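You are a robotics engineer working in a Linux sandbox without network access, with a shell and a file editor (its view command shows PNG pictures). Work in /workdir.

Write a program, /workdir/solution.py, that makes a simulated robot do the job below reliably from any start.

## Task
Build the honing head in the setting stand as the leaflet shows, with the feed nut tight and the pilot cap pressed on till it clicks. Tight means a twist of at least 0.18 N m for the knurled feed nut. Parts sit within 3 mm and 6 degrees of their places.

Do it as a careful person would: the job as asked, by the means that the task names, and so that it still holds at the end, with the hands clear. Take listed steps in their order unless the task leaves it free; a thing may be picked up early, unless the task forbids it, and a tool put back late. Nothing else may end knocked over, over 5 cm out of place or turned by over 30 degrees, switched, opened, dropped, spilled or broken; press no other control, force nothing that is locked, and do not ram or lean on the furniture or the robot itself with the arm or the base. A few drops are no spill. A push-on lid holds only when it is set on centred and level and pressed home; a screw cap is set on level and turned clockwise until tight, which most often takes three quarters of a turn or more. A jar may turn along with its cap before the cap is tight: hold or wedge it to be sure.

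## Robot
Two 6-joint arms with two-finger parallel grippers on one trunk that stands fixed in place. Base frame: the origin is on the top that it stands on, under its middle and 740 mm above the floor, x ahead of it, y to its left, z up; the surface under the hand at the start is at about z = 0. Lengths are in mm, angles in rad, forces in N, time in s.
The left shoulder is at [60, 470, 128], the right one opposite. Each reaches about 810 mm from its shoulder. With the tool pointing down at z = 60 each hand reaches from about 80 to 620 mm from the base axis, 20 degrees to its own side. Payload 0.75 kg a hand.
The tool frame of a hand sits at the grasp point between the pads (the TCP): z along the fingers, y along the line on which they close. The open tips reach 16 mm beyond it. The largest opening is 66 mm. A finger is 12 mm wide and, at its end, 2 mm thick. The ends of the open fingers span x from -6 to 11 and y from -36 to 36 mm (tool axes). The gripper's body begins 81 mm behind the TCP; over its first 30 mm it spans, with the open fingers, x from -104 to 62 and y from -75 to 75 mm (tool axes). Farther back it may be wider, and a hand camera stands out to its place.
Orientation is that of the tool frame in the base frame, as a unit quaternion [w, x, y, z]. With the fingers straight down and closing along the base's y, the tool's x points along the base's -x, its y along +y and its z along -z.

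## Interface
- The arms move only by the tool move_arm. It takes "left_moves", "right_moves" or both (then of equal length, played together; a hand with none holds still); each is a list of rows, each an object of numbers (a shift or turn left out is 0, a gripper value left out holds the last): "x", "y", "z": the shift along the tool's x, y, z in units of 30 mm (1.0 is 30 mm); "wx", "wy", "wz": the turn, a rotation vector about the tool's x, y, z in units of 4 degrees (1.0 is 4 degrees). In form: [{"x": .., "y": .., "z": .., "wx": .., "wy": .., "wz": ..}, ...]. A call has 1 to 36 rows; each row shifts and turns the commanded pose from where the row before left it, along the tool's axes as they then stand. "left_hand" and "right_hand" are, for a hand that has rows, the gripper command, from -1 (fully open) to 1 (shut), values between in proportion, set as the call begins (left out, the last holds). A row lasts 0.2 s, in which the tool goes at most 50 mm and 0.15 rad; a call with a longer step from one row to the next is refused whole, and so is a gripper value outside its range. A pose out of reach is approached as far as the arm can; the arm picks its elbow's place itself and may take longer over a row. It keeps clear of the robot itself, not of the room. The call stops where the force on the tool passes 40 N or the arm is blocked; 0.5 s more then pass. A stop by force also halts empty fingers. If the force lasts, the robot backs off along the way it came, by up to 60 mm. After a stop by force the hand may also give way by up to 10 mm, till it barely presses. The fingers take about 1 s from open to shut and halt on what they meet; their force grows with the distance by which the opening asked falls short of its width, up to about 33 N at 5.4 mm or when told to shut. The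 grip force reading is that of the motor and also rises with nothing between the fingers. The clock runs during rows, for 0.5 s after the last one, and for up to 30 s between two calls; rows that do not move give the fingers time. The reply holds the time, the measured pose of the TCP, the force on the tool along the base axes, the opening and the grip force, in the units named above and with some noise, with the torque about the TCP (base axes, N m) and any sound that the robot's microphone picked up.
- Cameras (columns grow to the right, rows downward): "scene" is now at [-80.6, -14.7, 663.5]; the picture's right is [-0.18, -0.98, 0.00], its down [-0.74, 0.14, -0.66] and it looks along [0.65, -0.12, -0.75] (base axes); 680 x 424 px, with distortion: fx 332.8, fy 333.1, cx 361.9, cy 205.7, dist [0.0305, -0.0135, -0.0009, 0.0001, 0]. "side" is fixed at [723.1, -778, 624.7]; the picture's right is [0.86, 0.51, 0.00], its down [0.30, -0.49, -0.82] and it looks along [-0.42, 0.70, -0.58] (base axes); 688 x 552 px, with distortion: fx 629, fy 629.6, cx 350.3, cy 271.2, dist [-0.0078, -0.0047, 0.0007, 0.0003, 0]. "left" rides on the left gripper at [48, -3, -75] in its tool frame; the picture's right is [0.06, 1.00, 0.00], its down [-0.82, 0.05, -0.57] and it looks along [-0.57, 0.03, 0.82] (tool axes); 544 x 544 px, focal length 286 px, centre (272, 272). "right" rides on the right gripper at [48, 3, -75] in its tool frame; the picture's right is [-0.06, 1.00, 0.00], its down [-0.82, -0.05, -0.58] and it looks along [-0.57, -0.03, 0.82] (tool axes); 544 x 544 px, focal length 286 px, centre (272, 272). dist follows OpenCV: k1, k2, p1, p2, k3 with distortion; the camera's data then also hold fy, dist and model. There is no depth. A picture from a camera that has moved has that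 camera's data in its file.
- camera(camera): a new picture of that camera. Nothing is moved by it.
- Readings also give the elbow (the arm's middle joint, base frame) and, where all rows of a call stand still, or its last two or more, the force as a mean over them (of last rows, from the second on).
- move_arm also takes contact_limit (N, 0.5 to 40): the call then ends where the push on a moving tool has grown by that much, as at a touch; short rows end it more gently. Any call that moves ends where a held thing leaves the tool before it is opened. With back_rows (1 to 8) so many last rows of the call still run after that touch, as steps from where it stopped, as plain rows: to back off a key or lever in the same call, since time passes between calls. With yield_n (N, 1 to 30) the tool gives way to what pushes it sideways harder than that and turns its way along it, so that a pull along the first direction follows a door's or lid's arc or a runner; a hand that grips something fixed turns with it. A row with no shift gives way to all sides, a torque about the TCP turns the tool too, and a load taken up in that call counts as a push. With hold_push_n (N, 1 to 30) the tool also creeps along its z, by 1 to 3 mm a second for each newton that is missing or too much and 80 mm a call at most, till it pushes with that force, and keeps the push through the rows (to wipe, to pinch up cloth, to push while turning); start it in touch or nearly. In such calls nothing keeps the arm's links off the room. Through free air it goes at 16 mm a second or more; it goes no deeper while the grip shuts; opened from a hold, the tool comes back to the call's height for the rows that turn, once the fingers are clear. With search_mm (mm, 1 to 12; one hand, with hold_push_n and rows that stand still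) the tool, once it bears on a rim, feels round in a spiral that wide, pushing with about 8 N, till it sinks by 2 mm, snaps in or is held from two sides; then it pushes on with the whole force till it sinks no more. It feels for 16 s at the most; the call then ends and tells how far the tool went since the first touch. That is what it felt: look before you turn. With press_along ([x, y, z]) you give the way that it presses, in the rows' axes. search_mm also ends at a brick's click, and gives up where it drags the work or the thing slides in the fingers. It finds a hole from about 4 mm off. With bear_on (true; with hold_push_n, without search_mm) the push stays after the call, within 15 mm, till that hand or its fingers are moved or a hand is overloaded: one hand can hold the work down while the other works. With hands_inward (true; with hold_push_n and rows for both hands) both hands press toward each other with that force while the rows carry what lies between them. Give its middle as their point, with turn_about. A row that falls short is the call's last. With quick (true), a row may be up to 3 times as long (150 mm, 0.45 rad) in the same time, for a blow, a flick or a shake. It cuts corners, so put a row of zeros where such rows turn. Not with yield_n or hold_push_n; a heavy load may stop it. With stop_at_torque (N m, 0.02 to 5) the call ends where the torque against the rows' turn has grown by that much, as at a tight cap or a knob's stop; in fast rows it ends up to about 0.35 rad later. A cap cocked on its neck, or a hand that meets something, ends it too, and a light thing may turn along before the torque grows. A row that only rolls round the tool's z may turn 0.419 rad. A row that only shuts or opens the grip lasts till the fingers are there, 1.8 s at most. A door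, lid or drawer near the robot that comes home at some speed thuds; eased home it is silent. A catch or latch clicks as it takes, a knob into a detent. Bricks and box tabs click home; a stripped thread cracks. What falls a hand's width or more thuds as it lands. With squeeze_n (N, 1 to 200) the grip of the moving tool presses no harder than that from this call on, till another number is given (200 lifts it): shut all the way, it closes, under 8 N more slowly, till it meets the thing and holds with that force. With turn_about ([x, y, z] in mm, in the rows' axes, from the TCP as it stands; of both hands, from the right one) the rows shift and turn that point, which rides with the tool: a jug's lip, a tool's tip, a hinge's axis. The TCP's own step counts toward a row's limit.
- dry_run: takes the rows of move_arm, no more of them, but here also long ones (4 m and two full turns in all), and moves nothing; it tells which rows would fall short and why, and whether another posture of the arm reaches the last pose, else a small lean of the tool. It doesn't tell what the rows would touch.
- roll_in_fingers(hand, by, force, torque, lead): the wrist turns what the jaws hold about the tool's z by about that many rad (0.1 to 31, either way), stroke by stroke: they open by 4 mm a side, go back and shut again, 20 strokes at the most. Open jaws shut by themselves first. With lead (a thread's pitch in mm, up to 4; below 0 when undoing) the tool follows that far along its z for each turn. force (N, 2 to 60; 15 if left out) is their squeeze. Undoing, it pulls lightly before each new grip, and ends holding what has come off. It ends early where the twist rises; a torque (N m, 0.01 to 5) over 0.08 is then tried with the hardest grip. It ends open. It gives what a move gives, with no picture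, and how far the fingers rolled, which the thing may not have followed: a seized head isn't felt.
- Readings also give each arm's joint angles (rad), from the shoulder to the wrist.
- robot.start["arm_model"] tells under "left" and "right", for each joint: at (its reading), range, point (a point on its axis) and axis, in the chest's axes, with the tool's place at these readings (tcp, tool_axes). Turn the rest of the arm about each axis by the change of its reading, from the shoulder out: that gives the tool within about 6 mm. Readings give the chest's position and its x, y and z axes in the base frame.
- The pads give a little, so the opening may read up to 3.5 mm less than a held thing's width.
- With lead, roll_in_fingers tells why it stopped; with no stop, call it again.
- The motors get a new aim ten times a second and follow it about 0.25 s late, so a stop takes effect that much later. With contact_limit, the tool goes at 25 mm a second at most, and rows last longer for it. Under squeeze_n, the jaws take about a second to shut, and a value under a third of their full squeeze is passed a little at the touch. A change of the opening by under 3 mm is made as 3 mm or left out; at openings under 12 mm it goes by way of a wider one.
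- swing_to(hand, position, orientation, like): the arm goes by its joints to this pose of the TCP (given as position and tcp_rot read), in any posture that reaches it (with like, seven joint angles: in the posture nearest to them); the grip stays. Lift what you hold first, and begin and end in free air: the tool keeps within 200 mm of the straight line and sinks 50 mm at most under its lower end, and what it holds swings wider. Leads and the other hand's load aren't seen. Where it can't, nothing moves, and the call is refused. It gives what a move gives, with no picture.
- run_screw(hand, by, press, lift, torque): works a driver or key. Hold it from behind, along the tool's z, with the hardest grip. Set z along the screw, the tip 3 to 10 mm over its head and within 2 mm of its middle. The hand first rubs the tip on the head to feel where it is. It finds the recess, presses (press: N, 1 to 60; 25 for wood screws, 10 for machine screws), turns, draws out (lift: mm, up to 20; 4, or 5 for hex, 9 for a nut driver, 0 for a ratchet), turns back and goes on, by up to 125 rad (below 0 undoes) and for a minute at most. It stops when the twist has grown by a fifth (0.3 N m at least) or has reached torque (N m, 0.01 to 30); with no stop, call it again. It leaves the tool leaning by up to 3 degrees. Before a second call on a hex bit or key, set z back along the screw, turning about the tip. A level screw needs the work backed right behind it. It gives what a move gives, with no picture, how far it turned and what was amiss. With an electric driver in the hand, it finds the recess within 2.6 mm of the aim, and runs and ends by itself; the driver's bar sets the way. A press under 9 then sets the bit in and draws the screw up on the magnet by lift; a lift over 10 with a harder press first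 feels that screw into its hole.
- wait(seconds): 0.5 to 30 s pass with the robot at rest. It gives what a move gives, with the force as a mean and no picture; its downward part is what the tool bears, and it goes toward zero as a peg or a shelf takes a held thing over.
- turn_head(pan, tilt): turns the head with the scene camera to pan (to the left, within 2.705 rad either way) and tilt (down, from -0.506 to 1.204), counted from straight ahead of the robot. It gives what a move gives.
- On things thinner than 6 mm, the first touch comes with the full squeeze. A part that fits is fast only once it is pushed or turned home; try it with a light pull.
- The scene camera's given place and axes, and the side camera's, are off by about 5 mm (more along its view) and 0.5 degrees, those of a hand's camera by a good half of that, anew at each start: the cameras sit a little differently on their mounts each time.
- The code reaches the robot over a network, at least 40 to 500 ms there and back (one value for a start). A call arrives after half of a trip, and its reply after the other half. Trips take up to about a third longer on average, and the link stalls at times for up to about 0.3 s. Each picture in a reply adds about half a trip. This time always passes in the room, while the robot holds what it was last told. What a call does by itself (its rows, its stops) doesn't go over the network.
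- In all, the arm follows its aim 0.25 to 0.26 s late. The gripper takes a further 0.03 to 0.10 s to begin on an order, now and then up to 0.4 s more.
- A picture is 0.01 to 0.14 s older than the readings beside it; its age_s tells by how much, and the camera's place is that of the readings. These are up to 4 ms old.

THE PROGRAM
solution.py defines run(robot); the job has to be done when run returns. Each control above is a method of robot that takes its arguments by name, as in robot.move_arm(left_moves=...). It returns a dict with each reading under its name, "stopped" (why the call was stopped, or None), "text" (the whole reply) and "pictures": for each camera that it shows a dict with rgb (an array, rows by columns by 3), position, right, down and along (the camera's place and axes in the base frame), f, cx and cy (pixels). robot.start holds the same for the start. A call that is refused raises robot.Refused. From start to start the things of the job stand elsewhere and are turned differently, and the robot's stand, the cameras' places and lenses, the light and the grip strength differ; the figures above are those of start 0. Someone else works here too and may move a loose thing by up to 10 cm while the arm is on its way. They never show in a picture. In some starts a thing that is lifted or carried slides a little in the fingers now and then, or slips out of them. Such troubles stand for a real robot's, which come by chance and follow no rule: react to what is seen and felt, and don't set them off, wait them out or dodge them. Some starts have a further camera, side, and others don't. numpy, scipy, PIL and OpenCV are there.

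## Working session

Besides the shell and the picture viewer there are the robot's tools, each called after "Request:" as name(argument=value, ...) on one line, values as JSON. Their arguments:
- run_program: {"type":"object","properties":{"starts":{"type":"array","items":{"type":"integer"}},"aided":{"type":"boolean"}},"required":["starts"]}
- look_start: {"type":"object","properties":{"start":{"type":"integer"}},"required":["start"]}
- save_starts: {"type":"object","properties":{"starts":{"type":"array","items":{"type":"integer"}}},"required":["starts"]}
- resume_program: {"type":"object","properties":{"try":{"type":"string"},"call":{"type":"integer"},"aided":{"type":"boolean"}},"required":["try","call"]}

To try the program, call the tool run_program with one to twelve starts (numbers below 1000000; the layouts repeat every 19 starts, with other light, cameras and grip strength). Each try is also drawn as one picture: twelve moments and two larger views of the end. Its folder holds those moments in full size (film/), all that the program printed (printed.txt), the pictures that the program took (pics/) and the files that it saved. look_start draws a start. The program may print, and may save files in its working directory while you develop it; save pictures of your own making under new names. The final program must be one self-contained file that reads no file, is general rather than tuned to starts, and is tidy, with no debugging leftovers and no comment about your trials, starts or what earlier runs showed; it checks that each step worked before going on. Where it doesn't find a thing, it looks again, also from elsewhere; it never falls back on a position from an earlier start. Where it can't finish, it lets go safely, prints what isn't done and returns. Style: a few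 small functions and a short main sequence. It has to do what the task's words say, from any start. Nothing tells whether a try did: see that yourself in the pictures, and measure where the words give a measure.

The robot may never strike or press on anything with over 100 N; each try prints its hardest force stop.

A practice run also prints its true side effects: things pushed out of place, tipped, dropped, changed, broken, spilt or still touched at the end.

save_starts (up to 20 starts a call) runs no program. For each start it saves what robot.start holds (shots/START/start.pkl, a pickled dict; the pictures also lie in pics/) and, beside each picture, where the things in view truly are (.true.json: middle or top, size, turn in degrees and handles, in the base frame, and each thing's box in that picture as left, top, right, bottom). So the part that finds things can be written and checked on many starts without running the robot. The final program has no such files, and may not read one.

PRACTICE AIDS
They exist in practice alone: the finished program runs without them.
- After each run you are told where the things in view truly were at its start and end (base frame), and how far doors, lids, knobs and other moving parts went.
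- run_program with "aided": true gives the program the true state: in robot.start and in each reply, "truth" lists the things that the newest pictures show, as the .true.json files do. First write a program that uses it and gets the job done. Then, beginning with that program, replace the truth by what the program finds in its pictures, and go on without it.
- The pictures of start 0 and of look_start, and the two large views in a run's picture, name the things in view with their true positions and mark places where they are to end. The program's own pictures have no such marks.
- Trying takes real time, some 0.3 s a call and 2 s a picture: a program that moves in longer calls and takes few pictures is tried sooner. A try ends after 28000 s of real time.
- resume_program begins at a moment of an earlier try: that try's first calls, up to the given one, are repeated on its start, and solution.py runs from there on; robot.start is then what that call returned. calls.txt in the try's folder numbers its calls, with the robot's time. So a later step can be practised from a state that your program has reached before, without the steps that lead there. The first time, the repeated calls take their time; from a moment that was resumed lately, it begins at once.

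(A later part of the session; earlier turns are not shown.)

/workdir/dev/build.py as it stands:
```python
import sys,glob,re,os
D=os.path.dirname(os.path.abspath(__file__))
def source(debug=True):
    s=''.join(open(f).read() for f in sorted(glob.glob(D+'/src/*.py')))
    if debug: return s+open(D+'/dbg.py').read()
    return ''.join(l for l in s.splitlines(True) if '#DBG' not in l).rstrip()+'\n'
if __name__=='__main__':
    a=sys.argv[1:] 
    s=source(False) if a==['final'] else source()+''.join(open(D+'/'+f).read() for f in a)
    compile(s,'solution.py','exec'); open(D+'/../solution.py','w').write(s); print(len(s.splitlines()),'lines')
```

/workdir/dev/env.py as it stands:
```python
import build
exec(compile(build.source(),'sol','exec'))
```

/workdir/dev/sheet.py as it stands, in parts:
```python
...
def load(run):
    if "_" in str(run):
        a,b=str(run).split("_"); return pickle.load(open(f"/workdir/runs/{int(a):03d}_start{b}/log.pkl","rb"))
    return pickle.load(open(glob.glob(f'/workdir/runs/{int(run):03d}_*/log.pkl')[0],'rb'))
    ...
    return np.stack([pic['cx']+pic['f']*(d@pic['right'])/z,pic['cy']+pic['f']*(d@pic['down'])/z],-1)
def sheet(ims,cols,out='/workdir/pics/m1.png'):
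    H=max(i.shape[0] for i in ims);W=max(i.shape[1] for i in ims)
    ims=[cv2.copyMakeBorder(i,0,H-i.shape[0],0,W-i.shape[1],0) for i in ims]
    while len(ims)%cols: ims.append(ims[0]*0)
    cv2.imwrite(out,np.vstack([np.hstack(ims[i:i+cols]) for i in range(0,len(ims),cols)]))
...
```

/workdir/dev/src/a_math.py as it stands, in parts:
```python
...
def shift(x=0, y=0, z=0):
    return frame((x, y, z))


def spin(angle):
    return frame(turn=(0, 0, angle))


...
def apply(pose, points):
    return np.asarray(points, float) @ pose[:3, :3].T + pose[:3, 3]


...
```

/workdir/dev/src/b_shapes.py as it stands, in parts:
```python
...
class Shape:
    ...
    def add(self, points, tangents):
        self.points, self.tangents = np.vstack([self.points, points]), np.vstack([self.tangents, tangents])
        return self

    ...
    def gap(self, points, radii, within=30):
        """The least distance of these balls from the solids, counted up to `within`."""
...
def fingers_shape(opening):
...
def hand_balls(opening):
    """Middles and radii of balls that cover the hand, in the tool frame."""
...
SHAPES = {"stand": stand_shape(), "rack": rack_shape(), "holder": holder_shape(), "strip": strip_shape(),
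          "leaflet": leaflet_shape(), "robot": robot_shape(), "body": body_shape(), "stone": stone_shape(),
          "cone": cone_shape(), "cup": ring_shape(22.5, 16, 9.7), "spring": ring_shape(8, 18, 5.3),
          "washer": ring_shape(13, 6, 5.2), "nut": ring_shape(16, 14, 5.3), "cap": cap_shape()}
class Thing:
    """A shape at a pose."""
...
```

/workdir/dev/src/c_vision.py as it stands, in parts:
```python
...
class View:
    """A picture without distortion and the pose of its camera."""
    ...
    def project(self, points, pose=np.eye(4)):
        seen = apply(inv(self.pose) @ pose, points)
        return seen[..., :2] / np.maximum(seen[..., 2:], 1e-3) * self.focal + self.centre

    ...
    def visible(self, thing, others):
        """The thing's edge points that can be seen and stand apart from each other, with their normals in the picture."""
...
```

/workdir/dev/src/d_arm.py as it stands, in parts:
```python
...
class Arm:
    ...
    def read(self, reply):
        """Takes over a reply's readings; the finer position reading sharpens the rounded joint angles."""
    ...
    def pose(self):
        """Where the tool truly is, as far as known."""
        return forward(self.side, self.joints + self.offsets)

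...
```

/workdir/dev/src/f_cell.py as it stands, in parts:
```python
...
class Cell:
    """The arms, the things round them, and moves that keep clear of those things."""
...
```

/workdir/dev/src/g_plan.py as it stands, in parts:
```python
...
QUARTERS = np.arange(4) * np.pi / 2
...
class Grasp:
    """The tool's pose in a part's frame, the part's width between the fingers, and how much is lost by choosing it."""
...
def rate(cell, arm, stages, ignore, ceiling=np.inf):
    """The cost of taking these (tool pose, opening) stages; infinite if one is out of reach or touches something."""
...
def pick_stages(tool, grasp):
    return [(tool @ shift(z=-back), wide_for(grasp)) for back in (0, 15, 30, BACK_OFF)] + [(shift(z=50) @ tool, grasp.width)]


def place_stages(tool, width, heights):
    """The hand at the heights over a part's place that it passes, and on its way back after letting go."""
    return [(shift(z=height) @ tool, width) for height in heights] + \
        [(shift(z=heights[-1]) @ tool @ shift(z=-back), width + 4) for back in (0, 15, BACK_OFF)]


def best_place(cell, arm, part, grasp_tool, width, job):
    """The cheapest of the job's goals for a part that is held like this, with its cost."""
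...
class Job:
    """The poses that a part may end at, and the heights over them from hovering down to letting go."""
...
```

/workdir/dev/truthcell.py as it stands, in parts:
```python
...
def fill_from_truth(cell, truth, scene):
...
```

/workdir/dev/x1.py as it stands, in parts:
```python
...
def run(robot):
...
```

```bash
cd /workdir/dev; cat > t3.py <<'EOF'
from env import *
B=SHAPES['body']
for tilt in (35,45,52,60,70):
  for depth in (0,2,4):
    g=Grasp((-2.83,0,57.5),np.pi/2,tilt,depth,5.9,0); goal=shift(17.6,0,32.5); r=[]
    for t,o in place_stages(goal@g.tool,5.9,(66,45,25,12)):
        P,R=hand_balls(round(o)); r.append(B.gap(apply(t,P),R))
    print(tilt,depth,np.array(r))
EOF
python3 t3.py; wc -l src/*.py
```

```text
35 0 [ 5.77  0.43 -0.46 -1.15 -1.45  5.11 20.11]
35 2 [ 5.59  0.14 -0.69 -1.64 -2.46  4.12 19.09]
35 4 [ 4.43 -1.5  -2.   -2.62 -2.45  3.23 18.06]
45 0 [ 5.88  2.45  1.56  1.66  0.24  7.74 26.14]
45 2 [ 5.66  1.44  0.55  0.65 -0.52  6.75 24.75]
45 4 [ 4.25  0.61 -0.28 -0.18 -1.77  5.75 23.35]
52 0 [ 5.95  3.66  2.78  2.87  1.5   8.87 30.  ]
52 2 [ 5.28  2.77  1.88  1.98  0.35  7.76 28.54]
52 4 [ 4.08  1.75  0.86  0.96 -0.52  6.65 26.98]
60 0 [ 6.02  4.72  3.83  3.93  2.15 10.03 30.  ]
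60 2 [ 5.02  3.78  2.89  2.99  1.36  8.8  30.  ]
60 4 [ 4.24  2.77  1.88  1.98  0.35  7.58 30.  ]
70 0 [ 6.25  4.99  4.64  4.74  3.11 11.45 30.  ]
70 2 [ 5.37  4.48  3.73  3.83  2.05  9.92 30.  ]
70 4 [ 4.52  3.63  3.01  3.1   1.24  8.59 30.  ]
   86 src/a_math.py
  260 src/b_shapes.py
  153 src/c_vision.py
  157 src/d_arm.py
   67 src/e_calib.py
  101 src/f_cell.py
  113 src/g_plan.py
  937 total
```

```bash
cd /workdir/dev; cat > t4.py <<'EOF'
from env import *
exec(open('truthcell.py').read())
import json,sys,glob
seen=set()
for s in range(19):
    class R: start=pickle.load(open(f'/workdir/shots/{s}/start.pkl','rb'))
    truth={}
    for f in glob.glob(f'/workdir/shots/{s}/pics/*.true.json'):
        for t in json.load(open(f))['things']: truth[t['name'],tuple(t['centre'])]=t
    c=Cell(R); fill_from_truth(c,list(truth.values()),R.start['pictures']['scene']); T=c.things
    key=tuple(T['rack'].pose[:2,3]); print('start',s,'stand',T['stand'].pose[:2,3],'rack',key,'leaflet',T['leaflet'].pose[:2,3] if 'leaflet' in T else None)
    if key in seen: continue
    seen.add(key)
    seat=T['stand'].pose@shift(z=14); T['body'].pose=seat
    G=[(Grasp((-4.3,0,56),az,t,6,11.8,abs(t-45)/30),az,t) for t in (0,20,30,38,45,52,60,68) for az in (0,np.pi)]
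    for i in range(4):
        part=T['stone %d'%i]; row=[]
        for a in QUARTERS:
            best=(np.inf,'-',0)
            for arm in c.arms:
                for g,az,t in G:
                    k=g.cost+rate(c,arm,pick_stages(part.pose@g.tool,g),[part],best[0])
                    if k<best[0]: k+=best_place(c,arm,part,g.tool,11.8,Job([seat@spin(a)@shift(17.6,0,32.5)],(66,45,25,12)))[0]
                    if k<best[0]: best=(k,arm.side[0]+('b' if az==0 else 'f'),t)
            row.append('%4.1f %2s %2d'%best)
        print('      ',' | '.join(row))
EOF
OMP_NUM_THREADS=1 python3 t4.py
```

```text
start 0 stand [ 372. -100.] rack (np.float64(340.0), np.float64(140.0)) leaflet [ 688. -166.]
        inf  -  0 |  1.5 lf 45 |  1.6 rf 45 |  1.6 rf 45
        inf  -  0 |  1.5 lf 45 |  2.9 lf 68 |  2.6 lb 38
        inf  -  0 |  1.5 lf 45 |  3.0 lf 68 |  2.3 lb 38
        inf  -  0 |  1.6 lf 45 |  3.0 lf 68 |  2.1 lb 38
start 1 stand [ 272. -100.] rack (np.float64(240.0), np.float64(140.0)) leaflet None
        1.9 rf 30 |  1.6 lf 38 |  1.7 rf 38 |  1.7 rf 38
        2.7 lb 52 |  1.5 lf 45 |  2.5 lf 45 |  1.8 lb 45
        2.5 lb 52 |  1.5 lf 45 |  2.5 lf 45 |  1.8 lb 45
        2.5 lb 52 |  1.5 lf 45 |  2.5 lf 45 |  1.9 lb 45
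start 2 stand [222. -50.] rack (np.float64(190.0), np.float64(190.0)) leaflet [528. -55.]
        2.2 lb 38 |  1.6 lf 38 |  1.9 lf 30 |  2.0 lb 38
        2.2 lb 38 |  1.6 lf 38 |  1.9 lf 30 |  2.0 lb 38
        2.2 lb 38 |  1.6 lf 38 |  1.9 lf 30 |  2.0 lb 38
        2.2 lb 38 |  1.6 lf 38 |  1.9 lf 30 |  2.0 lb 38
start 3 stand [ 272. -150.] rack (np.float64(240.0), np.float64(90.0)) leaflet [ 554. -248.]
        1.9 rf 30 |  1.5 lf 38 |  1.8 rf 38 |  1.7 rf 38
        1.9 rf 30 |  1.5 lf 38 |  1.7 rf 38 |  1.7 rf 38
        inf  -  0 |  1.5 lf 45 |  inf  -  0 |  1.8 lb 45
        inf  -  0 |  1.5 lf 45 |  inf  -  0 |  1.8 lb 45
start 4 stand [222. -50.] rack (np.float64(190.0), np.float64(190.0)) leaflet [483. -57.]
start 5 stand [222. -50.] rack (np.float64(190.0), np.float64(190.0)) leaflet [539. -82.]
start 6 stand [ 322. -100.] rack (np.float64(290.0), np.float64(140.0)) leaflet [639.  19.]
        2.0 rf 20 |  1.5 lf 45 |  1.6 rf 45 |  1.6 rf 45
        inf  -  0 |  1.5 lf 45 |  2.4 lf 60 |  2.0 lb 38
        inf  -  0 |  1.5 lf 45 |  2.4 lf 60 |  2.0 lb 45
        3.6 lb 60 |  1.6 lf 45 |  2.4 lf 60 |  1.9 lb 45
start 7 stand [ 372. -100.] rack (np.float64(340.0), np.float64(140.0)) leaflet [678.  21.]
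start 8 stand [222. -50.] rack (np.float64(190.0), np.float64(190.0)) leaflet [537.   3.]
start 9 stand [ 372. -100.] rack (np.float64(340.0), np.float64(140.0)) leaflet [ 666. -153.]
start 10 stand [ 322. -100.] rack (np.float64(290.0), np.float64(140.0)) leaflet [648.   8.]
start 11 stand [ 222. -100.] rack (np.float64(190.0), np.float64(140.0)) leaflet [ 531. -213.]
        2.1 rf 20 |  1.8 lf 20 |  2.0 rf 20 |  1.8 lb 45
        inf  -  0 |  1.6 lf 45 |  inf  -  0 |  1.8 lb 45
        inf  -  0 |  1.6 lf 45 |  inf  -  0 |  1.8 lb 45
        inf  -  0 |  1.6 lf 45 |  inf  -  0 |  1.8 lb 45
start 12 stand [ 272. -100.] rack (np.float64(240.0), np.float64(140.0)) leaflet [612.  -4.]
start 13 stand [ 272. -100.] rack (np.float64(240.0), np.float64(140.0)) leaflet [ 597. -127.]
start 14 stand [222. -50.] rack (np.float64(190.0), np.float64(190.0)) leaflet [ 547. -130.]
start 15 stand [222. -50.] rack (np.float64(190.0), np.float64(190.0)) leaflet [457.  78.]
start 16 stand [272. -50.] rack (np.float64(240.0), np.float64(190.0)) leaflet [595. -31.]
        2.0 lb 45 |  1.6 lf 45 |  1.8 lf 38 |  1.9 lb 45
        2.0 lb 45 |  1.6 lf 45 |  1.8 lf 38 |  1.9 lb 45
        2.0 lb 45 |  1.6 lf 45 |  1.8 lf 38 |  1.9 lb 45
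        2.0 lb 45 |  1.6 lf 45 |  1.8 lf 38 |  1.9 lb 45
start 17 stand [ 172. -100.] rack (np.float64(140.0), np.float64(140.0)) leaflet [ 510. -129.]
        2.4 rb 30 |  2.2 rb 30 |  2.4 rb 30 |  1.9 lb 38
        inf  -  0 |  1.6 lf 38 |  inf  -  0 |  1.9 lb 38
        inf  -  0 |  1.5 lf 38 |  inf  -  0 |  2.0 lb 38
        inf  -  0 |  1.5 lf 38 |  inf  -  0 |  2.0 lb 38
start 18 stand [222. -50.] rack (np.float64(190.0), np.float64(190.0)) leaflet [540. -47.]
```

```bash
cd /workdir/dev
python3 build.py truthcell.py x1.py
```

```text
1083 lines
```

Request:
run_program(starts=[8,16,18,12], aided=true)

```text
start 8: the program crashed; ended at 69 s after 55 calls; force stops 0; side effects: none; picture: runs/009_start8/film.png
truly, at the start (base frame, mm): head body middle [131.0, 72.0, 78.0], turned 38.0 degrees; honing stone middle [190.0, 265.0, 37.0], turned -180.0 degrees; honing stone middle [190.0, 215.0, 37.0], turned -180.0 degrees; honing stone middle [190.0, 165.0, 37.0], turned -180.0 degrees; honing stone middle [190.0, 115.0, 37.0], turned -180.0 degrees; expander cone middle [292.0, -113.0, 25.0], turned -63.0 degrees; retaining cup middle [89.0, -117.0, 8.0], turned 64.0 degrees; feed spring middle [78.0, -188.0, 9.0], turned 51.0 degrees; thrust washer middle [300.0, -350.0, 21.0], turned -90.0 degrees; knurled feed nut middle [-11.0, -86.0, 7.0], turned 140.0 degrees; pilot cap middle [381.0, -220.0, 9.0], turned 58.0 degrees; leaflet middle [537.0, 3.0, 133.0], turned -97.0 degrees
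truly, at the end (base frame, mm): head body middle [220.0, -50.0, 94.0], turned 0.0 degrees; honing stone middle [190.0, 265.0, 37.0], turned -180.0 degrees; honing stone middle [190.0, 215.0, 37.0], turned -180.0 degrees; honing stone middle [190.0, 165.0, 37.0], turned -180.0 degrees; honing stone middle [190.0, 115.0, 37.0], turned -180.0 degrees; expander cone middle [292.0, -113.0, 25.0], turned -63.0 degrees; retaining cup middle [89.0, -117.0, 8.0], turned 64.0 degrees; feed spring middle [78.0, -188.0, 9.0], turned 51.0 degrees; thrust washer middle [300.0, -350.0, 21.0], turned -90.0 degrees; knurled feed nut middle [-11.0, -86.0, 7.0], turned 140.0 degrees; pilot cap middle [381.0, -220.0, 9.0], turned 58.0 degrees; leaflet middle [537.0, 3.0, 133.0], turned -97.0 degrees
Traceback (most recent call last):
  File "solution.py", line 1070, in run
    arm, stone, grasp = pick(cell, stones, job); stamp('stone picked'); stones.remove(stone)
                        ~~~~^^^^^^^^^^^^^^^^^^^
  File "solution.py", line 1010, in pick
    cell.travel(arm, arm.joints_for(part.pose @ grasp.tool @ shift(z=-BACK_OFF)))
    ~~~~~~~~~~~^^^^^^^^^^^^^^^^^^^^^^^^^^^^^^^^^^^^^^^^^^^^^^^^^^^^^^^^^^^^^^^^^^
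  File "solution.py", line 790, in travel
    raise Failed("no clear way for the %s arm" % arm.side)
<run_path>.Failed: no clear way for the left arm

start 16: the program ran to its end; ended at 313 s after 243 calls; force stops 1, the hardest at 41 N; side effects: none; picture: runs/009_start16/film.png
truly, at the start (base frame, mm): head body middle [433.0, 20.0, 78.0], turned 67.0 degrees; honing stone middle [240.0, 265.0, 37.0], turned -180.0 degrees; honing stone middle [240.0, 215.0, 37.0], turned -180.0 degrees; honing stone middle [240.0, 165.0, 37.0], turned -180.0 degrees; honing stone middle [240.0, 115.0, 37.0], turned -180.0 degrees; expander cone middle [268.0, -346.0, 25.0], turned 142.0 degrees; retaining cup middle [243.0, -151.0, 8.0], turned 123.0 degrees; feed spring middle [178.0, -56.0, 9.0], turned 172.0 degrees; thrust washer middle [353.0, -334.0, 16.0], turned -94.0 degrees; knurled feed nut middle [207.0, -242.0, 7.0], turned 16.0 degrees; pilot cap middle [398.0, -227.0, 9.0], turned -76.0 degrees; leaflet middle [595.0, -31.0, 133.0], turned -93.0 degrees
truly, at the end (base frame, mm): head body middle [270.0, -50.0, 94.0], turned 0.0 degrees; honing stone middle [288.0, -50.0, 79.0], turned 0.0 degrees; honing stone middle [252.0, -49.0, 79.0], turned -180.0 degrees; honing stone middle [270.0, -68.0, 79.0], turned -92.0 degrees; honing stone middle [270.0, -32.0, 79.0], turned 90.0 degrees; expander cone middle [268.0, -346.0, 25.0], turned 142.0 degrees; retaining cup middle [243.0, -151.0, 8.0], turned 123.0 degrees; feed spring middle [178.0, -56.0, 9.0], turned 172.0 degrees; thrust washer middle [353.0, -334.0, 16.0], turned -94.0 degrees; knurled feed nut middle [207.0, -242.0, 7.0], turned 16.0 degrees; pilot cap middle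 [398.0, -227.0, 9.0], turned -76.0 degrees; leaflet middle [595.0, -31.0, 133.0], turned -93.0 degrees

start 18: the program ran to its end; ended at 147 s after 119 calls; force stops 2, the hardest at 44 N; side effects: head stone is still touched; head body is still touched; picture: runs/009_start18/film.png
truly, at the start (base frame, mm): head body middle [285.0, -12.0, 78.0], turned -89.0 degrees; honing stone middle [190.0, 265.0, 37.0], turned 180.0 degrees; honing stone middle [190.0, 215.0, 37.0], turned 180.0 degrees; honing stone middle [190.0, 165.0, 37.0], turned 180.0 degrees; honing stone middle [190.0, 115.0, 37.0], turned 180.0 degrees; expander cone middle [260.0, 46.0, 25.0], turned -66.0 degrees; retaining cup middle [66.0, -165.0, 8.0], turned -43.0 degrees; feed spring middle [325.0, -137.0, 9.0], turned 24.0 degrees; thrust washer middle [300.0, -350.0, 21.0], turned -90.0 degrees; knurled feed nut middle [348.0, -52.0, 7.0], turned 9.0 degrees; pilot cap middle [220.0, -285.0, 9.0], turned -96.0 degrees; leaflet middle [540.0, -47.0, 133.0], turned -92.0 degrees
truly, at the end (base frame, mm): head body middle [223.0, -54.0, 95.0], turned -90.0 degrees; honing stone middle [190.0, 265.0, 37.0], turned 180.0 degrees; honing stone middle [190.0, 215.0, 37.0], turned 180.0 degrees; honing stone middle [209.0, -74.0, 145.0], turned -91.0 degrees; honing stone middle [223.0, -35.0, 81.0], turned 90.0 degrees; expander cone middle [260.0, 46.0, 25.0], turned -66.0 degrees; retaining cup middle [66.0, -165.0, 8.0], turned -43.0 degrees; feed spring middle [325.0, -137.0, 9.0], turned 24.0 degrees; thrust washer middle [300.0, -350.0, 21.0], turned -90.0 degrees; knurled feed nut middle [348.0, -52.0, 7.0], turned 9.0 degrees; pilot cap middle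 [220.0, -285.0, 9.0], turned -96.0 degrees; leaflet middle [540.0, -47.0, 133.0], turned -92.0 degrees

start 12: the program crashed; ended at 7 s after 3 calls; force stops 0; side effects: none; picture: runs/009_start12/film.png
truly, at the start (base frame, mm): head body middle [58.0, 144.0, 78.0], turned 57.0 degrees; honing stone middle [240.0, 215.0, 37.0], turned -180.0 degrees; honing stone middle [240.0, 165.0, 37.0], turned -180.0 degrees; honing stone middle [240.0, 115.0, 37.0], turned -180.0 degrees; honing stone middle [240.0, 65.0, 37.0], turned -180.0 degrees; expander cone middle [432.0, -122.0, 25.0], turned 4.0 degrees; retaining cup middle [66.0, -274.0, 8.0], turned 7.0 degrees; feed spring middle [324.0, -206.0, 9.0], turned -47.0 degrees; thrust washer middle [348.0, -345.0, 17.0], turned -85.0 degrees; knurled feed nut middle [429.0, -251.0, 7.0], turned -113.0 degrees; pilot cap middle [234.0, -255.0, 9.0], turned 16.0 degrees; leaflet middle [612.0, -4.0, 133.0], turned -89.0 degrees
truly, at the end (base frame, mm): head body middle [58.0, 144.0, 78.0], turned 57.0 degrees; honing stone middle [240.0, 215.0, 37.0], turned -180.0 degrees; honing stone middle [240.0, 165.0, 37.0], turned -180.0 degrees; honing stone middle [240.0, 115.0, 37.0], turned -180.0 degrees; honing stone middle [240.0, 65.0, 37.0], turned -180.0 degrees; expander cone middle [432.0, -122.0, 25.0], turned 4.0 degrees; retaining cup middle [66.0, -274.0, 8.0], turned 7.0 degrees; feed spring middle [324.0, -206.0, 9.0], turned -47.0 degrees; thrust washer middle [348.0, -345.0, 17.0], turned -85.0 degrees; knurled feed nut middle [429.0, -251.0, 7.0], turned -113.0 degrees; pilot cap middle [234.0, -255.0, 9.0], turned 16.0 degrees; leaflet middle [612.0, -4.0, 133.0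], turned -89.0 degrees
Traceback (most recent call last):
  File "solution.py", line 1052, in run
    cell.calibrate(right, ['stand'] * 3); stamp('right done')
    ~~~~~~~~~~~~~~^^^^^^^^^^^^^^^^^^^^^^
  File "solution.py", line 819, in calibrate
    self.travel(arm, joints, 28)
    ~~~~~~~~~~~^^^^^^^^^^^^^^^^^
  File "solution.py", line 777, in travel
    self.travel(other, PARKED[other.side])
    ~~~~~~~~~~~^^^^^^^^^^^^^^^^^^^^^^^^^^^
  File "solution.py", line 788, in travel
    raise Failed("the %s arm was stopped on its way" % arm.side)
<run_path>.Failed: the left arm was stopped on its way
```

```bash
cd /workdir; cat runs/009_start12/log.txt; grep -v -E 'drift|sight|travel' runs/009_start16/log.txt | sed -E 's/\(\[[0-9., -]+, 37.0\], -?180.0, 0\),? ?//g' | cut -c1-170 | head -150
```

```text
   drift [ 0.03 -0.17  0.01]
   fit #1 fingers 0.85 192 [-3.98  0.85 -1.06] [-0.02 -0.19  0.12]
mount left 0.85 [-0.71 -3.59 -1.45  0.19  0.07 -0.1 ]
   drift [-0.06 -0.54 -0.01]
   fit #2 fingers 0.86 192 [-4.04 -1.56  1.02] [-0.01  0.01 -0.05]
mount right 0.86 [ 1.36 -2.8  -3.21 -0.01 -0.03  0.03]
   travel left 17 0 [ 0.15 -0.45  1.7   0.    1.75  0.15]
   >> 3 move_arm stops so far: 1 | stopped in row 17 (left hand): the arm was blocked; the commanded pose is now the measured one
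   stopped: stopped in row 17 (left hand): the arm was blocked; the commanded pose is now the measured one
   fit #1 fingers 0.86 192 [-2.24  1.61  1.49] [ 0.09 -0.21  0.08]
mount left 0.86 [-1.67 -0.72 -2.54  0.21  0.12 -0.01]
   fit #2 fingers 0.86 192 [-0.47  2.55  0.49] [ 0.1  -0.04 -0.18]
mount right 0.86 [-2.55  0.09 -0.58  0.05 -0.02  0.2 ]
   fit #3 stand 0.68 465 [-1.79 -9.76 -2.5 ] [-1.46  0.96  3.76]
   fit #4 stand 0.66 422 [ 0.74 -0.11 -1.96] [-0.6  -0.66 -0.29]
   fit #5 stand 0.67 416 [-0.28 -0.35 -0.35] [0.1  0.09 0.2 ]
== right done | call 9 t 14.20 cpu 1.57
   fit #6 stand 0.70 447 [-8.03  4.33 -1.08] [ 0.41  0.71 -1.88]
   fit #7 rack 0.66 314 [ 5.79 -1.34 -0.13] [-0.31 -0.79 -0.43]
   fit #8 rack 0.63 299 [ 1.54  0.04 -1.47] [-0.16 -0.66  0.09]
== left done | call 16 t 28.70 cpu 2.45
   grasp left body [433.  20.   0.] 0.66 [ 0.19 -0.08 -0.98] 42
   grip 56 56.20 0.10
   fit #9 body 0.46 496 [ 3.41 -5.34 -1.51] [0.08 0.2  0.57]
   settle 5 [ 0.73  1.46 -0.56] [ 0.29  0.22 -0.15]
   settle 5 [-1.62 -0.33  1.89] [ 0.03 -0.09 -0.09]
   grip 0 41.00 26.10
   fit #11 body 0.46 494 [-0.76 -0.96 -0.38] [-0.23 -0.49 -0.26]
   inhand 0.46 [-0.5  -1.54  0.52] [-0.43 -0.23  0.36]
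   fit #12 body 0.59 486 [-0.52 -0.81 -0.13] [-0.54  0.33 -0.2 ]
   inhand 0.59 [0.06 0.   0.13] [ 0.37 -0.53  0.13]
== body picked | call 38 t 53.80 cpu 3.11
   TRUTH [([432.0, 19.0, 123.0], 67.0, 1)]
   fit #13 body 0.62 484 [-0.03  0.41  0.33] [ 0.06 -0.02  0.02]
   inhand 0.62 [ 0.25 -0.05 -0.38] [-0.02  0.06 -0.01]
   fit #13 stand 0.69 269 [-0.47  0.43  0.83] [-0.05  0.32  0.06]
   settle 5 [ 0.31  0.72 -0.02] [ 0.04  0.12 -0.03]
   fit #14 body 0.60 487 [ 0.06 -0.05 -0.03] [ 0.02 -0.01  0.07]
   inhand 0.60 [-0.07  0.05  0.04] [-0.02  0.01 -0.07]
   TRUTH [([271.0, -51.0, 124.0], 0.0, 0)]
   lower 25 [ 1.52 -2.32 26.98] [-0.41 -0.31  0.12] [2.7, -3.6, -3.0]
   lower 20 [-0.01 -0.63 19.36] [-0.12 -0.04 -0.01] [2.2, -4.4, -3.6]
   lower 12 [-0.1   0.81  4.81] [0.38 0.07 0.07] [0.9, -2.2, -1.8]
   lower 4 [-0.12  1.48  0.8 ] [ 0.39  0.1  -0.03] [5.1, -10.8, -5.8]
   lower -1 [-0.11  1.46  0.89] [ 0.38  0.1  -0.03] [-0.1, -1.7, -5.2]
   lower -3 [-0.03 -0.87  0.56] [-0.52  0.1   0.05] [3.3, -10.5, 1.2]
   fit #15 body 0.60 449 [-0.41  1.33 -0.02] [ 0.81  0.29 -0.01]
   inhand 0.60 [0.06 0.04 0.01] [ 0.28  0.81 -0.05]
   TRUTH [([270.0, -50.0, 94.0], 0.0, 0)]
   grip 53 53.00 0.10
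   fit #16 stand 0.71 281 [-0.13  0.31 -0.4 ] [-0.04  0.24  0.05]
   fit #16 body 0.59 464 [-0.18  0.55  0.24] [0.21 0.01 0.05]
   body in stand [-0.06  0.48 14.24] [0.21 0.01 0.02]
   TRUTH [([270.0, -50.0, 94.0], 0.0, 0)]
== body placed | call 58 t 76.80 cpu 4.15
   grasp left stone [240. 115.   6.] 1.53 [ 0.71  0.   -0.71] 11.80
   grip 25.80 26.10 0.00
   fit #17 rack 0.62 263 [ 2.5  -1.2  -0.91] [-0.49 -0.58  0.02]
   fit #17 stone 0.70 228 [-0.18 -0.05 -0.18] [ 0.05 -0.04  0.38]
   settle 1 [ 0.74  0.66 -0.77] [-0.04  0.09  0.03]
   settle 2 [ 0.13 -0.37 -0.66] [ 0.21  0.08 -0.06]
   grip 0 10.90 25.70
   fit #19 stone 0.60 196 [0.17 1.09 0.59] [ 0.12 -0.22  0.19]
   inhand 0.60 [-0.48 -0.96 -0.35] [-0.05  0.22 -0.22]
   fit #20 stone 0.65 312 [ 0.07 -0.06 -0.15] [-0.1  -0.24 -0.47]
   inhand 0.65 [-0.04 -0.06  0.25] [0.26 0.24 0.4 ]
== stone picked | call 71 t 94.70 cpu 5.19
   fit #21 stone 0.56 312 [ 0.48  0.15 -0.07] [ 0.13 -0.42  0.43]
   inhand 0.56 [ 0.05 -0.01  0.05] [-0.22  0.41 -0.39]
   fit #21 stand 0.70 68 [ 0.12 -0.39  0.12] [-0.05 -0.01  0.01]
   fit #21 body 0.70 277 [ 0.28 -0.22  0.58] [ 0.05 -0.21 -0.1 ]
   body in stand [-0.05  0.33 14.76] [ 0.26 -0.18  0.05]
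   settle 7 [-0.28  2.75 -2.95] [ 0.04  0.44 -0.24]
   fit #22 stone 0.59 311 [ 0.11  0.13 -0.04] [ 0.13 -0.1   0.33]
   inhand 0.59 [0.02 0.01 0.03] [-0.15  0.1  -0.32]
   fit #22 stand 0.70 85 [-0.04 -0.55  0.26] [-0.07 -0.    0.02]
   fit #22 body 0.70 309 [ 0.17 -0.17  0.46] [ 0.15 -0.16 -0.09]
   body in stand [-0.16  0.39 14.62] [ 0.37 -0.14  0.06]
   settle 7 [ 1.11 -0.8   1.34] [-0.05 -0.16  0.34]
== over slot | call 91 t 117.70 cpu 5.98
   lower 53 [ 1.55 -0.65 52.44] [-0.29  0.01  0.  ] [0.0, 1.3, 2.4]
   lower 50 [ 1.15 -0.83 52.44] [-0.36 -0.04  0.12] [-3.1, 6.6, 2.0]
   lower 47 [-0.98  0.37 44.82] [ 0.24 -0.19 -0.29] [-1.6, 2.2, 0.1]
   lower 44 [-0.63 -0.48 44.02] [ 0.19 -0.14  0.06] [4.5, -8.1, -2.0]
   lower 35 [-0.19  0.03 38.4 ] [0.18 0.48 0.34] [0.0, -2.2, 3.9]
   lower 25 [-0.09 -0.51 25.34] [-0.33  0.09  0.1 ] [0.4, -1.2, 2.2]
   lower 12 [-0.07 -0.43 11.9 ] [-0.3   0.07  0.06] [0.6, -2.0, 2.9]
   fit #24 stone 0.49 173 [3.75 0.84 0.58] [ 0.81 -2.53 -0.17]
   inhand 0.49 [ 0.17  0.08 -0.99] [ 0.69  2.53 -0.48]
   TRUTH [([270.0, -31.0, 90.0], 89.0, 1)]
   grip 16.80 16.80 0.30
   fit #25 body 0.62 394 [0.03 0.37 0.34] [ 0.14 -0.09 -0.16]
   body in stand [-0.31  0.94 14.51] [ 0.36 -0.06 -0.01]
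   TRUTH [([270.0, -32.0, 79.0], 91.0, 0)]
   TRUTH [([270.0, -50.0, 94.0], 0.0, 0)]
== stone placed | call 102 t 131.70 cpu 6.32
   grasp left stone [240. 165.   6.] 1.91 [-0.71 -0.   -0.71] 11.80
   grip 25.80 25.70 0.00
   fit #26 rack 0.58 331 [ 0.01  0.27 -0.68] [-0.05 -0.38  0.02]
   fit #26 stone 0.67 149 [ 0.13  0.08 -0.8 ] [0.05 0.04 0.18]
   settle 1 [-0.41 -0.96  0.14] [0.02 0.01 0.15]
   settle 5 [-0.11  0.14 -0.4 ] [ 0.02 -0.08 -0.17]
   grip 0 10.90 26.10
   fit #28 stone 0.73 100 [ 1.36  1.21 -0.01] [ 0.44 -0.78 -0.27]
   inhand 0.73 [-0.24  0.77  0.45] [-0.12 -0.78  0.5 ]
   fit #29 stone 0.82 178 [-0.21 -0.16 -0.23] [-0.33  0.87  0.16]
   inhand 0.82 [-0.5   0.18  0.59] [ 0.11  0.88 -0.34]
== stone picked | call 119 t 153.60 cpu 7.39
   fit #30 stone 0.76 123 [0.05 0.11 0.05] [ 0.23 -0.07 -0.04]
   inhand 0.76 [-0.   -0.14 -0.04] [-0.13 -0.07  0.19]
   fit #30 stand 0.77 13 [ 0.96 -0.39  0.36] [-0.08 -0.16  0.05]
   fit #30 body 0.63 250 [0.82 0.2  0.68] [-0.16 -0.35 -0.17]
   body in stand [ 0.9   0.55 14.83] [ 0.06 -0.34 -0.05]
   settle 7 [-0.34  0.43  0.23] [ 0.07 -0.04  0.19]
   fit #31 stone 0.87 151 [ 0.06 -0.03 -0.02] [-0.12 -0.04 -0.03]
   inhand 0.87 [0.01 0.11 0.04] [ 0.11 -0.04 -0.06]
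   fit #31 stand 0.74 25 [ 0.69 -0.34  0.15] [-0.05 -0.08  0.09]
   fit #31 body 0.58 288 [0.1  0.37 0.48] [-0.14 -0.06 -0.07]
   body in stand [ 0.18  0.72 14.63] [ 0.08 -0.04  0.04]
   settle 4 [-0.05  0.26  0.02] [-0.04  0.01  0.24]
== over slot | call 135 t 174.20 cpu 8.34
   lower 53 [ 1.51 -0.15 55.8 ] [ 0.26 -0.49  0.04] [1.0, -0.6, 3.6]
   lower 50 [ 0.23 -0.9  51.66] [-0.08 -0.17 -0.4 ] [-0.4, -1.5, 2.7]
   lower 47 [ 1.02  0.02 46.18] [ 0.16 -0.04  0.12] [0.5, 0.0, 2.2]
   lower 44 [ 1.09 -0.79 45.28] [-0.02 -0.17 -0.01] [0.6, -4.0, 3.1]
   lower 35 [ 0.73 -0.68 36.24] [-0.01 -0.26 -0.03] [-0.3, -3.2, 3.7]
   lower 25 [-0.26 -0.22 25.7 ] [ 0.13  0.02 -0.06] [0.7, -3.9, 3.7]
   lower 12 [-0.02 -0.12 12.47] [ 0.08  0.2  -0.12] [-0.8, -2.7, 3.2]
   fit #33 stone 0.55 18 [-0.03  0.19 -0.41] [ 0.24 -0.08  0.02]
   inhand 0.55 [ 0.38 -0.08  0.22] [-0.18 -0.08  0.16]
   TRUTH [([270.0, -66.0, 89.0], -89.0, 1), ([270.0, -31.0, 79.0], 91.0, 1)]
   grip 16.80 16.80 0.00
   fit #34 body 0.64 431 [-0.46 -0.13  0.43] [ 0.11 -0.13 -0.07]
   body in stand [-0.37  0.22 14.57] [ 0.33 -0.12  0.04]
   TRUTH [([270.0, -67.0, 79.0], -89.0, 0), ([270.0, -32.0, 79.0], 90.0, 0)]
   TRUTH [([270.0, -50.0, 94.0], 0.0, 0)]
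== stone placed | call 146 t 188.40 cpu 8.65
   grasp left stone [240. 215.   6.] 2.47 [ 0.62  0.   -0.79] 11.80
   grip 25.80 25.70 0.00
   fit #35 rack 0.58 344 [-0.55 -0.14  0.21] [-0.02 -0.23  0.05]
   fit #35 stone 0.72 229 [ 0.12 -0.16 -0.47] [-0.04  0.01  0.89]
   settle 5 [ 0.06 -0.21  1.37] [ 0.04 -0.06 -0.13]
   settle 5 [ 0.72 -0.07  3.14] [ 0.34 -0.35 -0.36]
   grip 0 10.90 25.70
   fit #37 stone 0.62 193 [ 0.94 -0.21 -0.01] [ 0.42 -1.2  -0.31]
   inhand 0.62 [-0.37  0.71  0.35] [ 0.51  1.2  -0.03]
   fit #38 stone 0.68 313 [-1.51  0.59 -0.4 ] [ 0.74  0.61 -0.1 ]
   inhand 0.68 [-0.36  0.3   0.8 ] [ 0.64 -0.6  -0.4 ]
== stone picked | call 167 t 214.90 cpu 9.74
   fit #39 stone 0.56 315 [ 0.34  0.05 -0.04] [ 0.08 -0.27  0.12]
   inhand 0.56 [0.03 0.05 0.02] [-0.01  0.28 -0.14]
   fit #39 stand 0.69 92 [-0.66  0.63  0.04] [0.01 0.07 0.1 ]
   fit #39 body 0.61 260 [-1.72  0.42  0.91] [-0.33  0.11  0.38]
   body in stand [-1.28  0.61 15.07] [-0.11  0.11  0.44]
   settle 7 [ 0.71 -0.79  0.39] [-0.01  0.17  0.32]
   fit #40 stone 0.60 312 [-0.05  0.07  0.01] [-0.04  0.03  0.08]
   inhand 0.60 [-0.02 -0.12  0.01] [-0.08 -0.03 -0.03]
   fit #40 stand 0.68 98 [-0.44  2.27 -0.02] [0.24 0.04 0.2 ]
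   fit #40 body 0.57 228 [-1.69  1.7   0.51] [-0.17  0.06  0.11]
```

```bash
cd /workdir; grep -v -E 'drift|sight|travel' runs/009_start18/log.txt | sed -E 's/\(\[[0-9., -]+, 37.0\], -?180.0, 0\),? ?//g' | cut -c1-170 | sed -n '8,200p'
```

```text
== right done | call 9 t 11.40 cpu 1.55
   fit #6 stand 0.76 447 [-16.15  -0.49   6.38] [-1.05  4.87  1.32]
   fit #7 rack 0.74 271 [ 5.75  3.03 -0.64] [-0.16 -0.25 -0.31]
   fit #8 rack 0.61 233 [-0.88 -3.41  0.46] [-1.02  0.61 -0.2 ]
== left done | call 16 t 25.50 cpu 2.44
   grasp right body [285. -12.   0.] 0.12 [-0.  0. -1.] 42
   grip 56 56.00 0.10
   fit #9 body 0.50 443 [-2.65  6.73 -0.83] [ 0.26 -0.03 -0.47]
   settle 5 [ 0.75  0.4  -0.37] [ 0.07 -0.    0.05]
   settle 1 [-0.34 -0.04 -0.51] [-0.26  0.16  0.09]
   grip 0 41.10 22.00
   fit #11 body 0.56 433 [-0.41  0.37 -1.03] [ 0.48  0.2  -0.05]
   inhand 0.56 [-0.11  0.35  1.03] [ 0.48 -0.2   0.05]
   fit #12 body 0.62 421 [-1.02 -0.95 -0.38] [-0.72  0.71 -0.07]
   inhand 0.62 [ 0.06 -0.15  0.36] [-0.72 -0.71  0.06]
== body picked | call 33 t 46.50 cpu 3.60
   TRUTH [([283.0, -15.0, 118.0], -90.0, 2)]
   fit #13 body 0.56 421 [0.25 0.03 0.25] [ 0.06 -0.07  0.14]
   inhand 0.56 [ 0.16  0.06 -0.24] [ 0.06  0.07 -0.14]
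   fit #13 stand 0.68 252 [-0.15 -0.29  0.4 ] [ 0.13  0.04 -0.03]
   settle 5 [-1.97 -0.78 -0.07] [-0.3   0.18 -0.29]
   fit #14 body 0.58 423 [0.05 0.07 0.01] [-0.04 -0.02 -0.06]
   inhand 0.58 [ 0.02 -0.13 -0.01] [-0.04  0.02  0.06]
   TRUTH [([219.0, -51.0, 124.0], -90.0, 1)]
   lower 25 [-2.12  1.27 28.49] [0.17 0.28 0.12] [0.1, -0.4, -2.4]
   lower 20 [-0.42  0.42 19.35] [ 0.05  0.12 -0.35] [-0.7, 2.4, -2.5]
   lower 12 [ 0.4   0.54 10.69] [-0.03 -0.24 -0.06] [-0.7, 2.0, -2.2]
   lower 4 [-0.3   0.43  4.7 ] [-0.   -0.   -0.06] [-0.6, 1.1, -2.3]
   lower -1 [-0.11  0.48  0.1 ] [ 0.08  0.07 -0.02] [-1.0, -1.9, 2.1]
   lower -3 [-0.11  0.52  0.03] [ 0.1   0.13 -0.03] [0.2, 2.1, 9.1]
   fit #15 body 0.55 392 [ 0.54 -0.   -0.05] [ 0.01 -0.38 -0.1 ]
   inhand 0.55 [-0.04  0.01  0.07] [0.   0.38 0.1 ]
   TRUTH [([221.0, -50.0, 94.0], -90.0, 0)]
   grip 53 53.10 0.10
   fit #16 stand 0.68 306 [ 0.34 -0.13 -0.11] [ 0.06 -0.07 -0.02]
   fit #16 body 0.56 361 [0.83 0.4  0.14] [ 0.27 -0.47 -0.01]
   body in stand [ 0.47 -0.77 14.15] [ -0.16  -0.59 -90.  ]
   TRUTH [([220.0, -50.0, 94.0], -90.0, 0)]
== body placed | call 53 t 65.90 cpu 4.63
   grasp left stone [190. 115.   6.] 1.70 [ 0.62 -0.   -0.79] 11.80
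   grip 25.80 26.00 0.10
   fit #17 rack 0.70 239 [ 1.28 -0.2  -1.64] [ 0.04 -0.34 -0.11]
   fit #17 stone 0.81 228 [ 0.36  0.27 -0.01] [-0.13  0.04  0.27]
   settle 1 [ 0.67  0.76 -0.05] [-0.14 -0.03 -0.21]
   settle 0 [ 0.15 -0.61  0.12] [ 0.02 -0.04  0.29]
   grip 0 11.00 22.10
   fit #19 stone 0.77 184 [ 0.94  0.29 -0.02] [-0.3  -0.52 -0.2 ]
   inhand 0.77 [ 0.29 -0.63 -0.19] [-0.11  0.52  0.34]
   fit #20 stone 0.73 305 [-0.4   0.18 -0.06] [ 0.18  0.4  -0.08]
   inhand 0.73 [ 0.08  0.03 -0.  ] [ 0.19 -0.4  -0.05]
== stone picked | call 65 t 86.20 cpu 6.16
   fit #21 stone 0.69 305 [-0.05  0.   -0.15] [-0.    0.2   0.11]
   inhand 0.69 [0.23 0.   0.01] [-0.07 -0.2  -0.09]
   fit #21 stand 0.77 90 [0.04 0.18 0.4 ] [-0.02  0.07  0.07]
   fit #21 body 0.75 311 [-1.25 -0.09  0.59] [-0.29  0.09  0.28]
   body in stand [ 0.6   0.36 14.59] [ -0.33  -0.29 -89.78]
   settle 7 [0.36 0.6  0.85] [0.06 0.02 0.33]
   fit #22 stone 0.69 305 [-0.18  0.1   0.01] [0.14 0.24 0.13]
   inhand 0.69 [ 0.07  0.06 -0.08] [ 0.03 -0.24 -0.19]
   fit #22 stand 0.77 94 [ 0.1   0.03 -0.02] [0.   0.09 0.07]
   fit #22 body 0.76 321 [-1.07 -0.06  0.25] [-0.31  0.12  0.24]
   body in stand [ 0.62  0.19 14.24] [ -0.31  -0.25 -89.83]
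   settle 7 [ 1.75 -1.    0.35] [-0.11 -0.26  0.15]
== over slot | call 85 t 105.90 cpu 7.00
   lower 53 [-0.68 -1.14 53.37] [0.06 0.1  0.24] [0.7, 1.4, 0.7]
   lower 50 [-1.11  0.37 51.5 ] [0.02 0.09 0.16] [1.0, 0.2, 3.0]
   lower 47 [-0.02  0.21 46.3 ] [ 0.11  0.05 -0.18] [0.7, -1.1, 2.6]
   lower 44 [ 0.04  0.29 43.99] [-0.05  0.19  0.01] [0.7, 0.7, 2.9]
   lower 35 [ 0.25  0.42 35.97] [-0.23 -0.06 -0.08] [1.0, -1.0, 3.5]
   lower 25 [-0.61 -0.28 24.1 ] [ 0.02 -0.2  -0.03] [0.0, -0.6, 2.3]
   lower 12 [ 0.31 -0.12 12.77] [-0.04 -0.03 -0.19] [-0.7, 0.1, 2.3]
   fit #24 stone 0.60 180 [1.57 0.31 0.38] [ 0.23 -0.77  0.07]
   inhand 0.60 [ 0.32 -0.04 -0.7 ] [ 0.14  0.77 -0.2 ]
   TRUTH [([220.0, -32.0, 90.0], 90.0, 0)]
   grip 16.80 17.10 0.00
   fit #25 body 0.76 403 [-0.49  0.25  0.12] [-0.26  0.15  0.1 ]
   body in stand [ 0.93 -0.39 14.12] [ -0.25  -0.26 -89.97]
   TRUTH [([221.0, -32.0, 79.0], 90.0, 0)]
   TRUTH [([220.0, -50.0, 94.0], -90.0, 0)]
== stone placed | call 96 t 117.70 cpu 7.33
   grasp left stone [190. 165.   6.] 2.11 [-0.71  0.   -0.71] 11.80
   grip 25.80 26.00 0.10
   fit #26 rack 0.57 300 [-0.   -0.22  0.19] [-0.2  -0.12 -0.08]
   fit #26 stone 0.78 113 [-0.13  0.01 -0.03] [ 0.11 -0.03  0.  ]
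   settle 1 [-0.4  -0.13 -0.65] [0.02 0.04 0.11]
   settle 1 [-0.07 -0.23  0.17] [-0.19  0.16  0.1 ]
   grip 0 11.00 22.20
   fit #28 stone 0.85 108 [-0.59  1.   -0.1 ] [ 0.29  0.09 -0.41]
   inhand 0.85 [ 0.41  0.74 -0.27] [0.08 0.09 0.49]
   fit #29 stone 0.92 182 [0.75 0.08 0.16] [ 0.07 -0.92 -0.12]
   inhand 0.92 [ 0.22  0.03 -0.23] [ 0.04 -0.92  0.12]
== stone picked | call 108 t 131.80 cpu 8.39
   fit #30 stone 0.90 133 [-0.02  0.11 -0.1 ] [ 0.12 -0.02 -0.06]
   inhand 0.90 [ 0.1  -0.02  0.05] [-0.05 -0.02  0.13]
   fit #30 stand 0.00 0 [0. 0. 0.] [0. 0. 0.]
   fit #30 body 0.38 219 [1.3  1.36 0.77] [-1.06 -0.05 -0.09]
   body in stand [ 2.31 -2.32 14.86] [ -1.04   0.2  -90.2 ]
   >> 112 move_arm stops so far: 1, the hardest at 40 N | stopped in row 1 (left hand): the force on the tool passed its limit at 40 N (the readings are from after the st
   stopped: stopped in row 1 (left hand): the force on the tool passed its limit at 40 N (the readings are from after the stop); the commanded pose is now the measured on
   settle 1 [-13.58  -0.4    8.24] [ 1.32 -0.33  0.52]
   fit #31 stone 0.92 183 [-0.03  0.07  0.01] [ 0.07 -0.01 -0.07]
   inhand 0.92 [ 0.02 -0.   -0.03] [ 0.   -0.01  0.1 ]
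   fit #31 stand 0.00 0 [0. 0. 0.] [0. 0. 0.]
   fit #31 body 0.42 209 [2.01 0.68 0.69] [-1.61 -0.08 -0.33]
   body in stand [ 1.63 -3.03 14.78] [ -1.48   0.61 -90.44]
   >> 114 move_arm stops so far: 1, the hardest at 40 N
   >> 115 move_arm stops so far: 1, the hardest at 40 N
   >> 116 move_arm stops so far: 2, the hardest at 44 N | stopped in row 1 (left hand): the force on the tool passed its limit at 44 N (the readings are from after the st
   stopped: stopped in row 1 (left hand): the force on the tool passed its limit at 44 N (the readings are from after the stop); the commanded pose is now the measured on
   settle 2 [-14.42  -2.73  10.45] [ 1.37 -0.71  0.48]
== over slot | call 117 t 144.00 cpu 9.19
   >> 118 move_arm stops so far: 2, the hardest at 44 N
   lower 53 [  4.88 -15.01  65.76] [ 0.03 -1.07 -1.73] [-8.1, 14.0, 15.1]
   fit #33 stone 0.91 184 [-0.06  0.09  0.07] [ 0.11 -0.13 -0.03]
   inhand 0.91 [ 0.12 -0.03 -0.18] [-0.06 -0.13  0.1 ]
   TRUTH [([209.0, -74.0, 145.0], -91.0, 1), ([223.0, -35.0, 81.0], 90.0, 4)]
```

```bash
cd /workdir; grep -E 'stopped' -B3 -A3 runs/009_start16/log.txt | cut -c1-250 | head -30; ls runs/009_start18/film; tail -5 runs/009_start8/log.txt | cut -c1-200; cat > dev/logs.py <<'EOF'
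from env import *
import glob,sys
def folder(run):
    a,b=run.split('_'); return f'/workdir/runs/{int(a):03d}_start{b}'
def load(run):
    out=[]
    with open(folder(run)+'/fits.pkl','rb') as f:
        while True:
            try: out.append(pickle.load(f))
            except EOFError: return out
def view_of(L,i):
    e=[x for x in L if x[0]=='pic' and x[1]==i][0]; pic=dict(e[3]); pic['rgb']=cv2.imdecode(e[4],1); v=View(pic); v.pose=e[5]; v.id=i; v.joints=e[6]; v.tool=e[7]; v.opening=e[8]; v.cam=e[2]; v.pic=pic
    return v
def sheet(ims,cols=None,out='/workdir/pics/m1.png'):
    H=max(i.shape[0] for i in ims);W=max(i.shape[1] for i in ims); cols=cols or min(len(ims),max(1,1700//W))
    ims=[cv2.copyMakeBorder(i,0,H-i.shape[0],0,W-i.shape[1],0) for i in ims]
    while len(ims)%cols: ims.append(ims[0]*0)
    cv2.imwrite(out,np.vstack([np.hstack(ims[i:i+cols]) for i in range(0,len(ims),cols)]))
def overlay(v,things,others=(),size=420,box=None,gamma=0.7,label='',dots=True):
    us=[v.project(v.visible(t,[o for o in list(things)+list(others) if o is not t])[0],t.pose) for t in things]
    if box is None:
        u=np.vstack([v.project(t.shape.corners,t.pose) for t in things]) if things else np.array([[0,0],v.size])
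        lo=np.clip(u.min(0)-12,0,v.size-20).astype(int); hi=np.clip(u.max(0)+12,lo+20,v.size).astype(int)
    else: lo,hi=np.array(box[:2]),np.array(box[2:])
    sc=size/(hi-lo).max()
    im=(255*(np.clip(v.image[lo[1]:hi[1],lo[0]:hi[0],::-1],0,255)/255)**gamma).astype(np.uint8)
    im=cv2.resize(im,None,fx=sc,fy=sc,interpolation=cv2.INTER_CUBIC if sc>1 else cv2.INTER_AREA)
    for uu,col in zip(us*dots,[(0,255,0),(0,0,255),(255,0,255),(255,255,0)]*9):
        for p in (uu-lo+0.5)*sc-0.5: cv2.circle(im,(int(p[0]*16),int(p[1]*16)),10,col,-1,cv2.LINE_AA,4)
    cv2.putText(im,label,(3,14),0,0.5,(0,255,255),1,cv2.LINE_AA); return im
def thing_of(p,v): return Thing(p[0],p[1],fingers_shape(round(v.opening,1)) if p[0]=='fingers' else None)
if __name__=='__main__':
    # logs.py RUN size item... ; item = 12 (whole picture), 12:stone (fit crop), 12:stone- (no dots), 12@x0,y0,x1,y1
    L=load(sys.argv[1]); size=int(sys.argv[2]); ims=[]
    for a in sys.argv[3:]:
        box=None
        if '@' in a: a,box=a.split('@'); box=list(map(int,box.split(',')))
        dots=not a.endswith('-'); a=a.rstrip('-'); i,_,kind=a.partition(':'); v=view_of(L,int(i))
        F=[x for x in L if x[0]=='fit' and x[1]==int(i) and x[2][0]==kind]
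        if F:
            f=F[-1]; v.pose=f[10]
            if v.tool is not None and kind!='fingers': v.blockers=[Thing('fingers',v.tool,fingers_shape(round(v.opening,1)))]
            ims.append(overlay(v,[thing_of((kind,f[6]),v)],[thing_of(o,v) for o in f[4]],size,box,label='%s %.2f'%(a,f[8]),dots=dots))
        else: ims.append(overlay(v,[],size=size,box=box,label=a,gamma=0.8))
    sheet(ims)
EOF
cd dev; python3 logs.py 9_18 410 9 12 14 16 17 19 20 22 24 29 30 31
```

```text
   fit #48 stand 0.69 48 [-0.07 -0.27  0.11] [-0.09  0.    0.08]
   fit #48 body 0.53 235 [-1.05  0.32  0.24] [-0.27 -0.22 -0.44]
   body in stand [-0.11  0.18 14.36] [-0.06 -0.23 -0.4 ]
   >> 222 move_arm stops so far: 1, the hardest at 41 N | stopped in row 1 (left hand): the force on the tool passed its limit at 41 N (the readings are from after the stop); the commanded pose is now the measured one
   stopped: stopped in row 1 (left hand): the force on the tool passed its limit at 41 N (the readings are from after the stop); the commanded pose is now the measured one
   settle 5 [ 1.34 -3.29 13.99] [ 1.35 -0.9  -0.81]
   drift [ 0.01 -0.06  0.25]
   fit #49 stone 0.77 127 [-0.07 -0.01 -0.09] [-0.03  0.03 -0.09]
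00_0s.png
01_15s.png
02_27s.png
03_41s.png
04_52s.png
05_63s.png
06_81s.png
07_92s.png
08_103s.png
09_116s.png
10_132s.png
11_147s.png
   body in stand [ 0.3  0.1 13.9] [ 0.13 -0.16 -0.02]
   TRUTH [([220.0, -50.0, 94.0], 0.0, 0)]
== body placed | call 54 t 66.80 cpu 4.33
   grasp left stone [190. 115.   6.] 1.60 [ 0.62  0.   -0.79] 11.80
   grip 25.80 25.90 0.00
```

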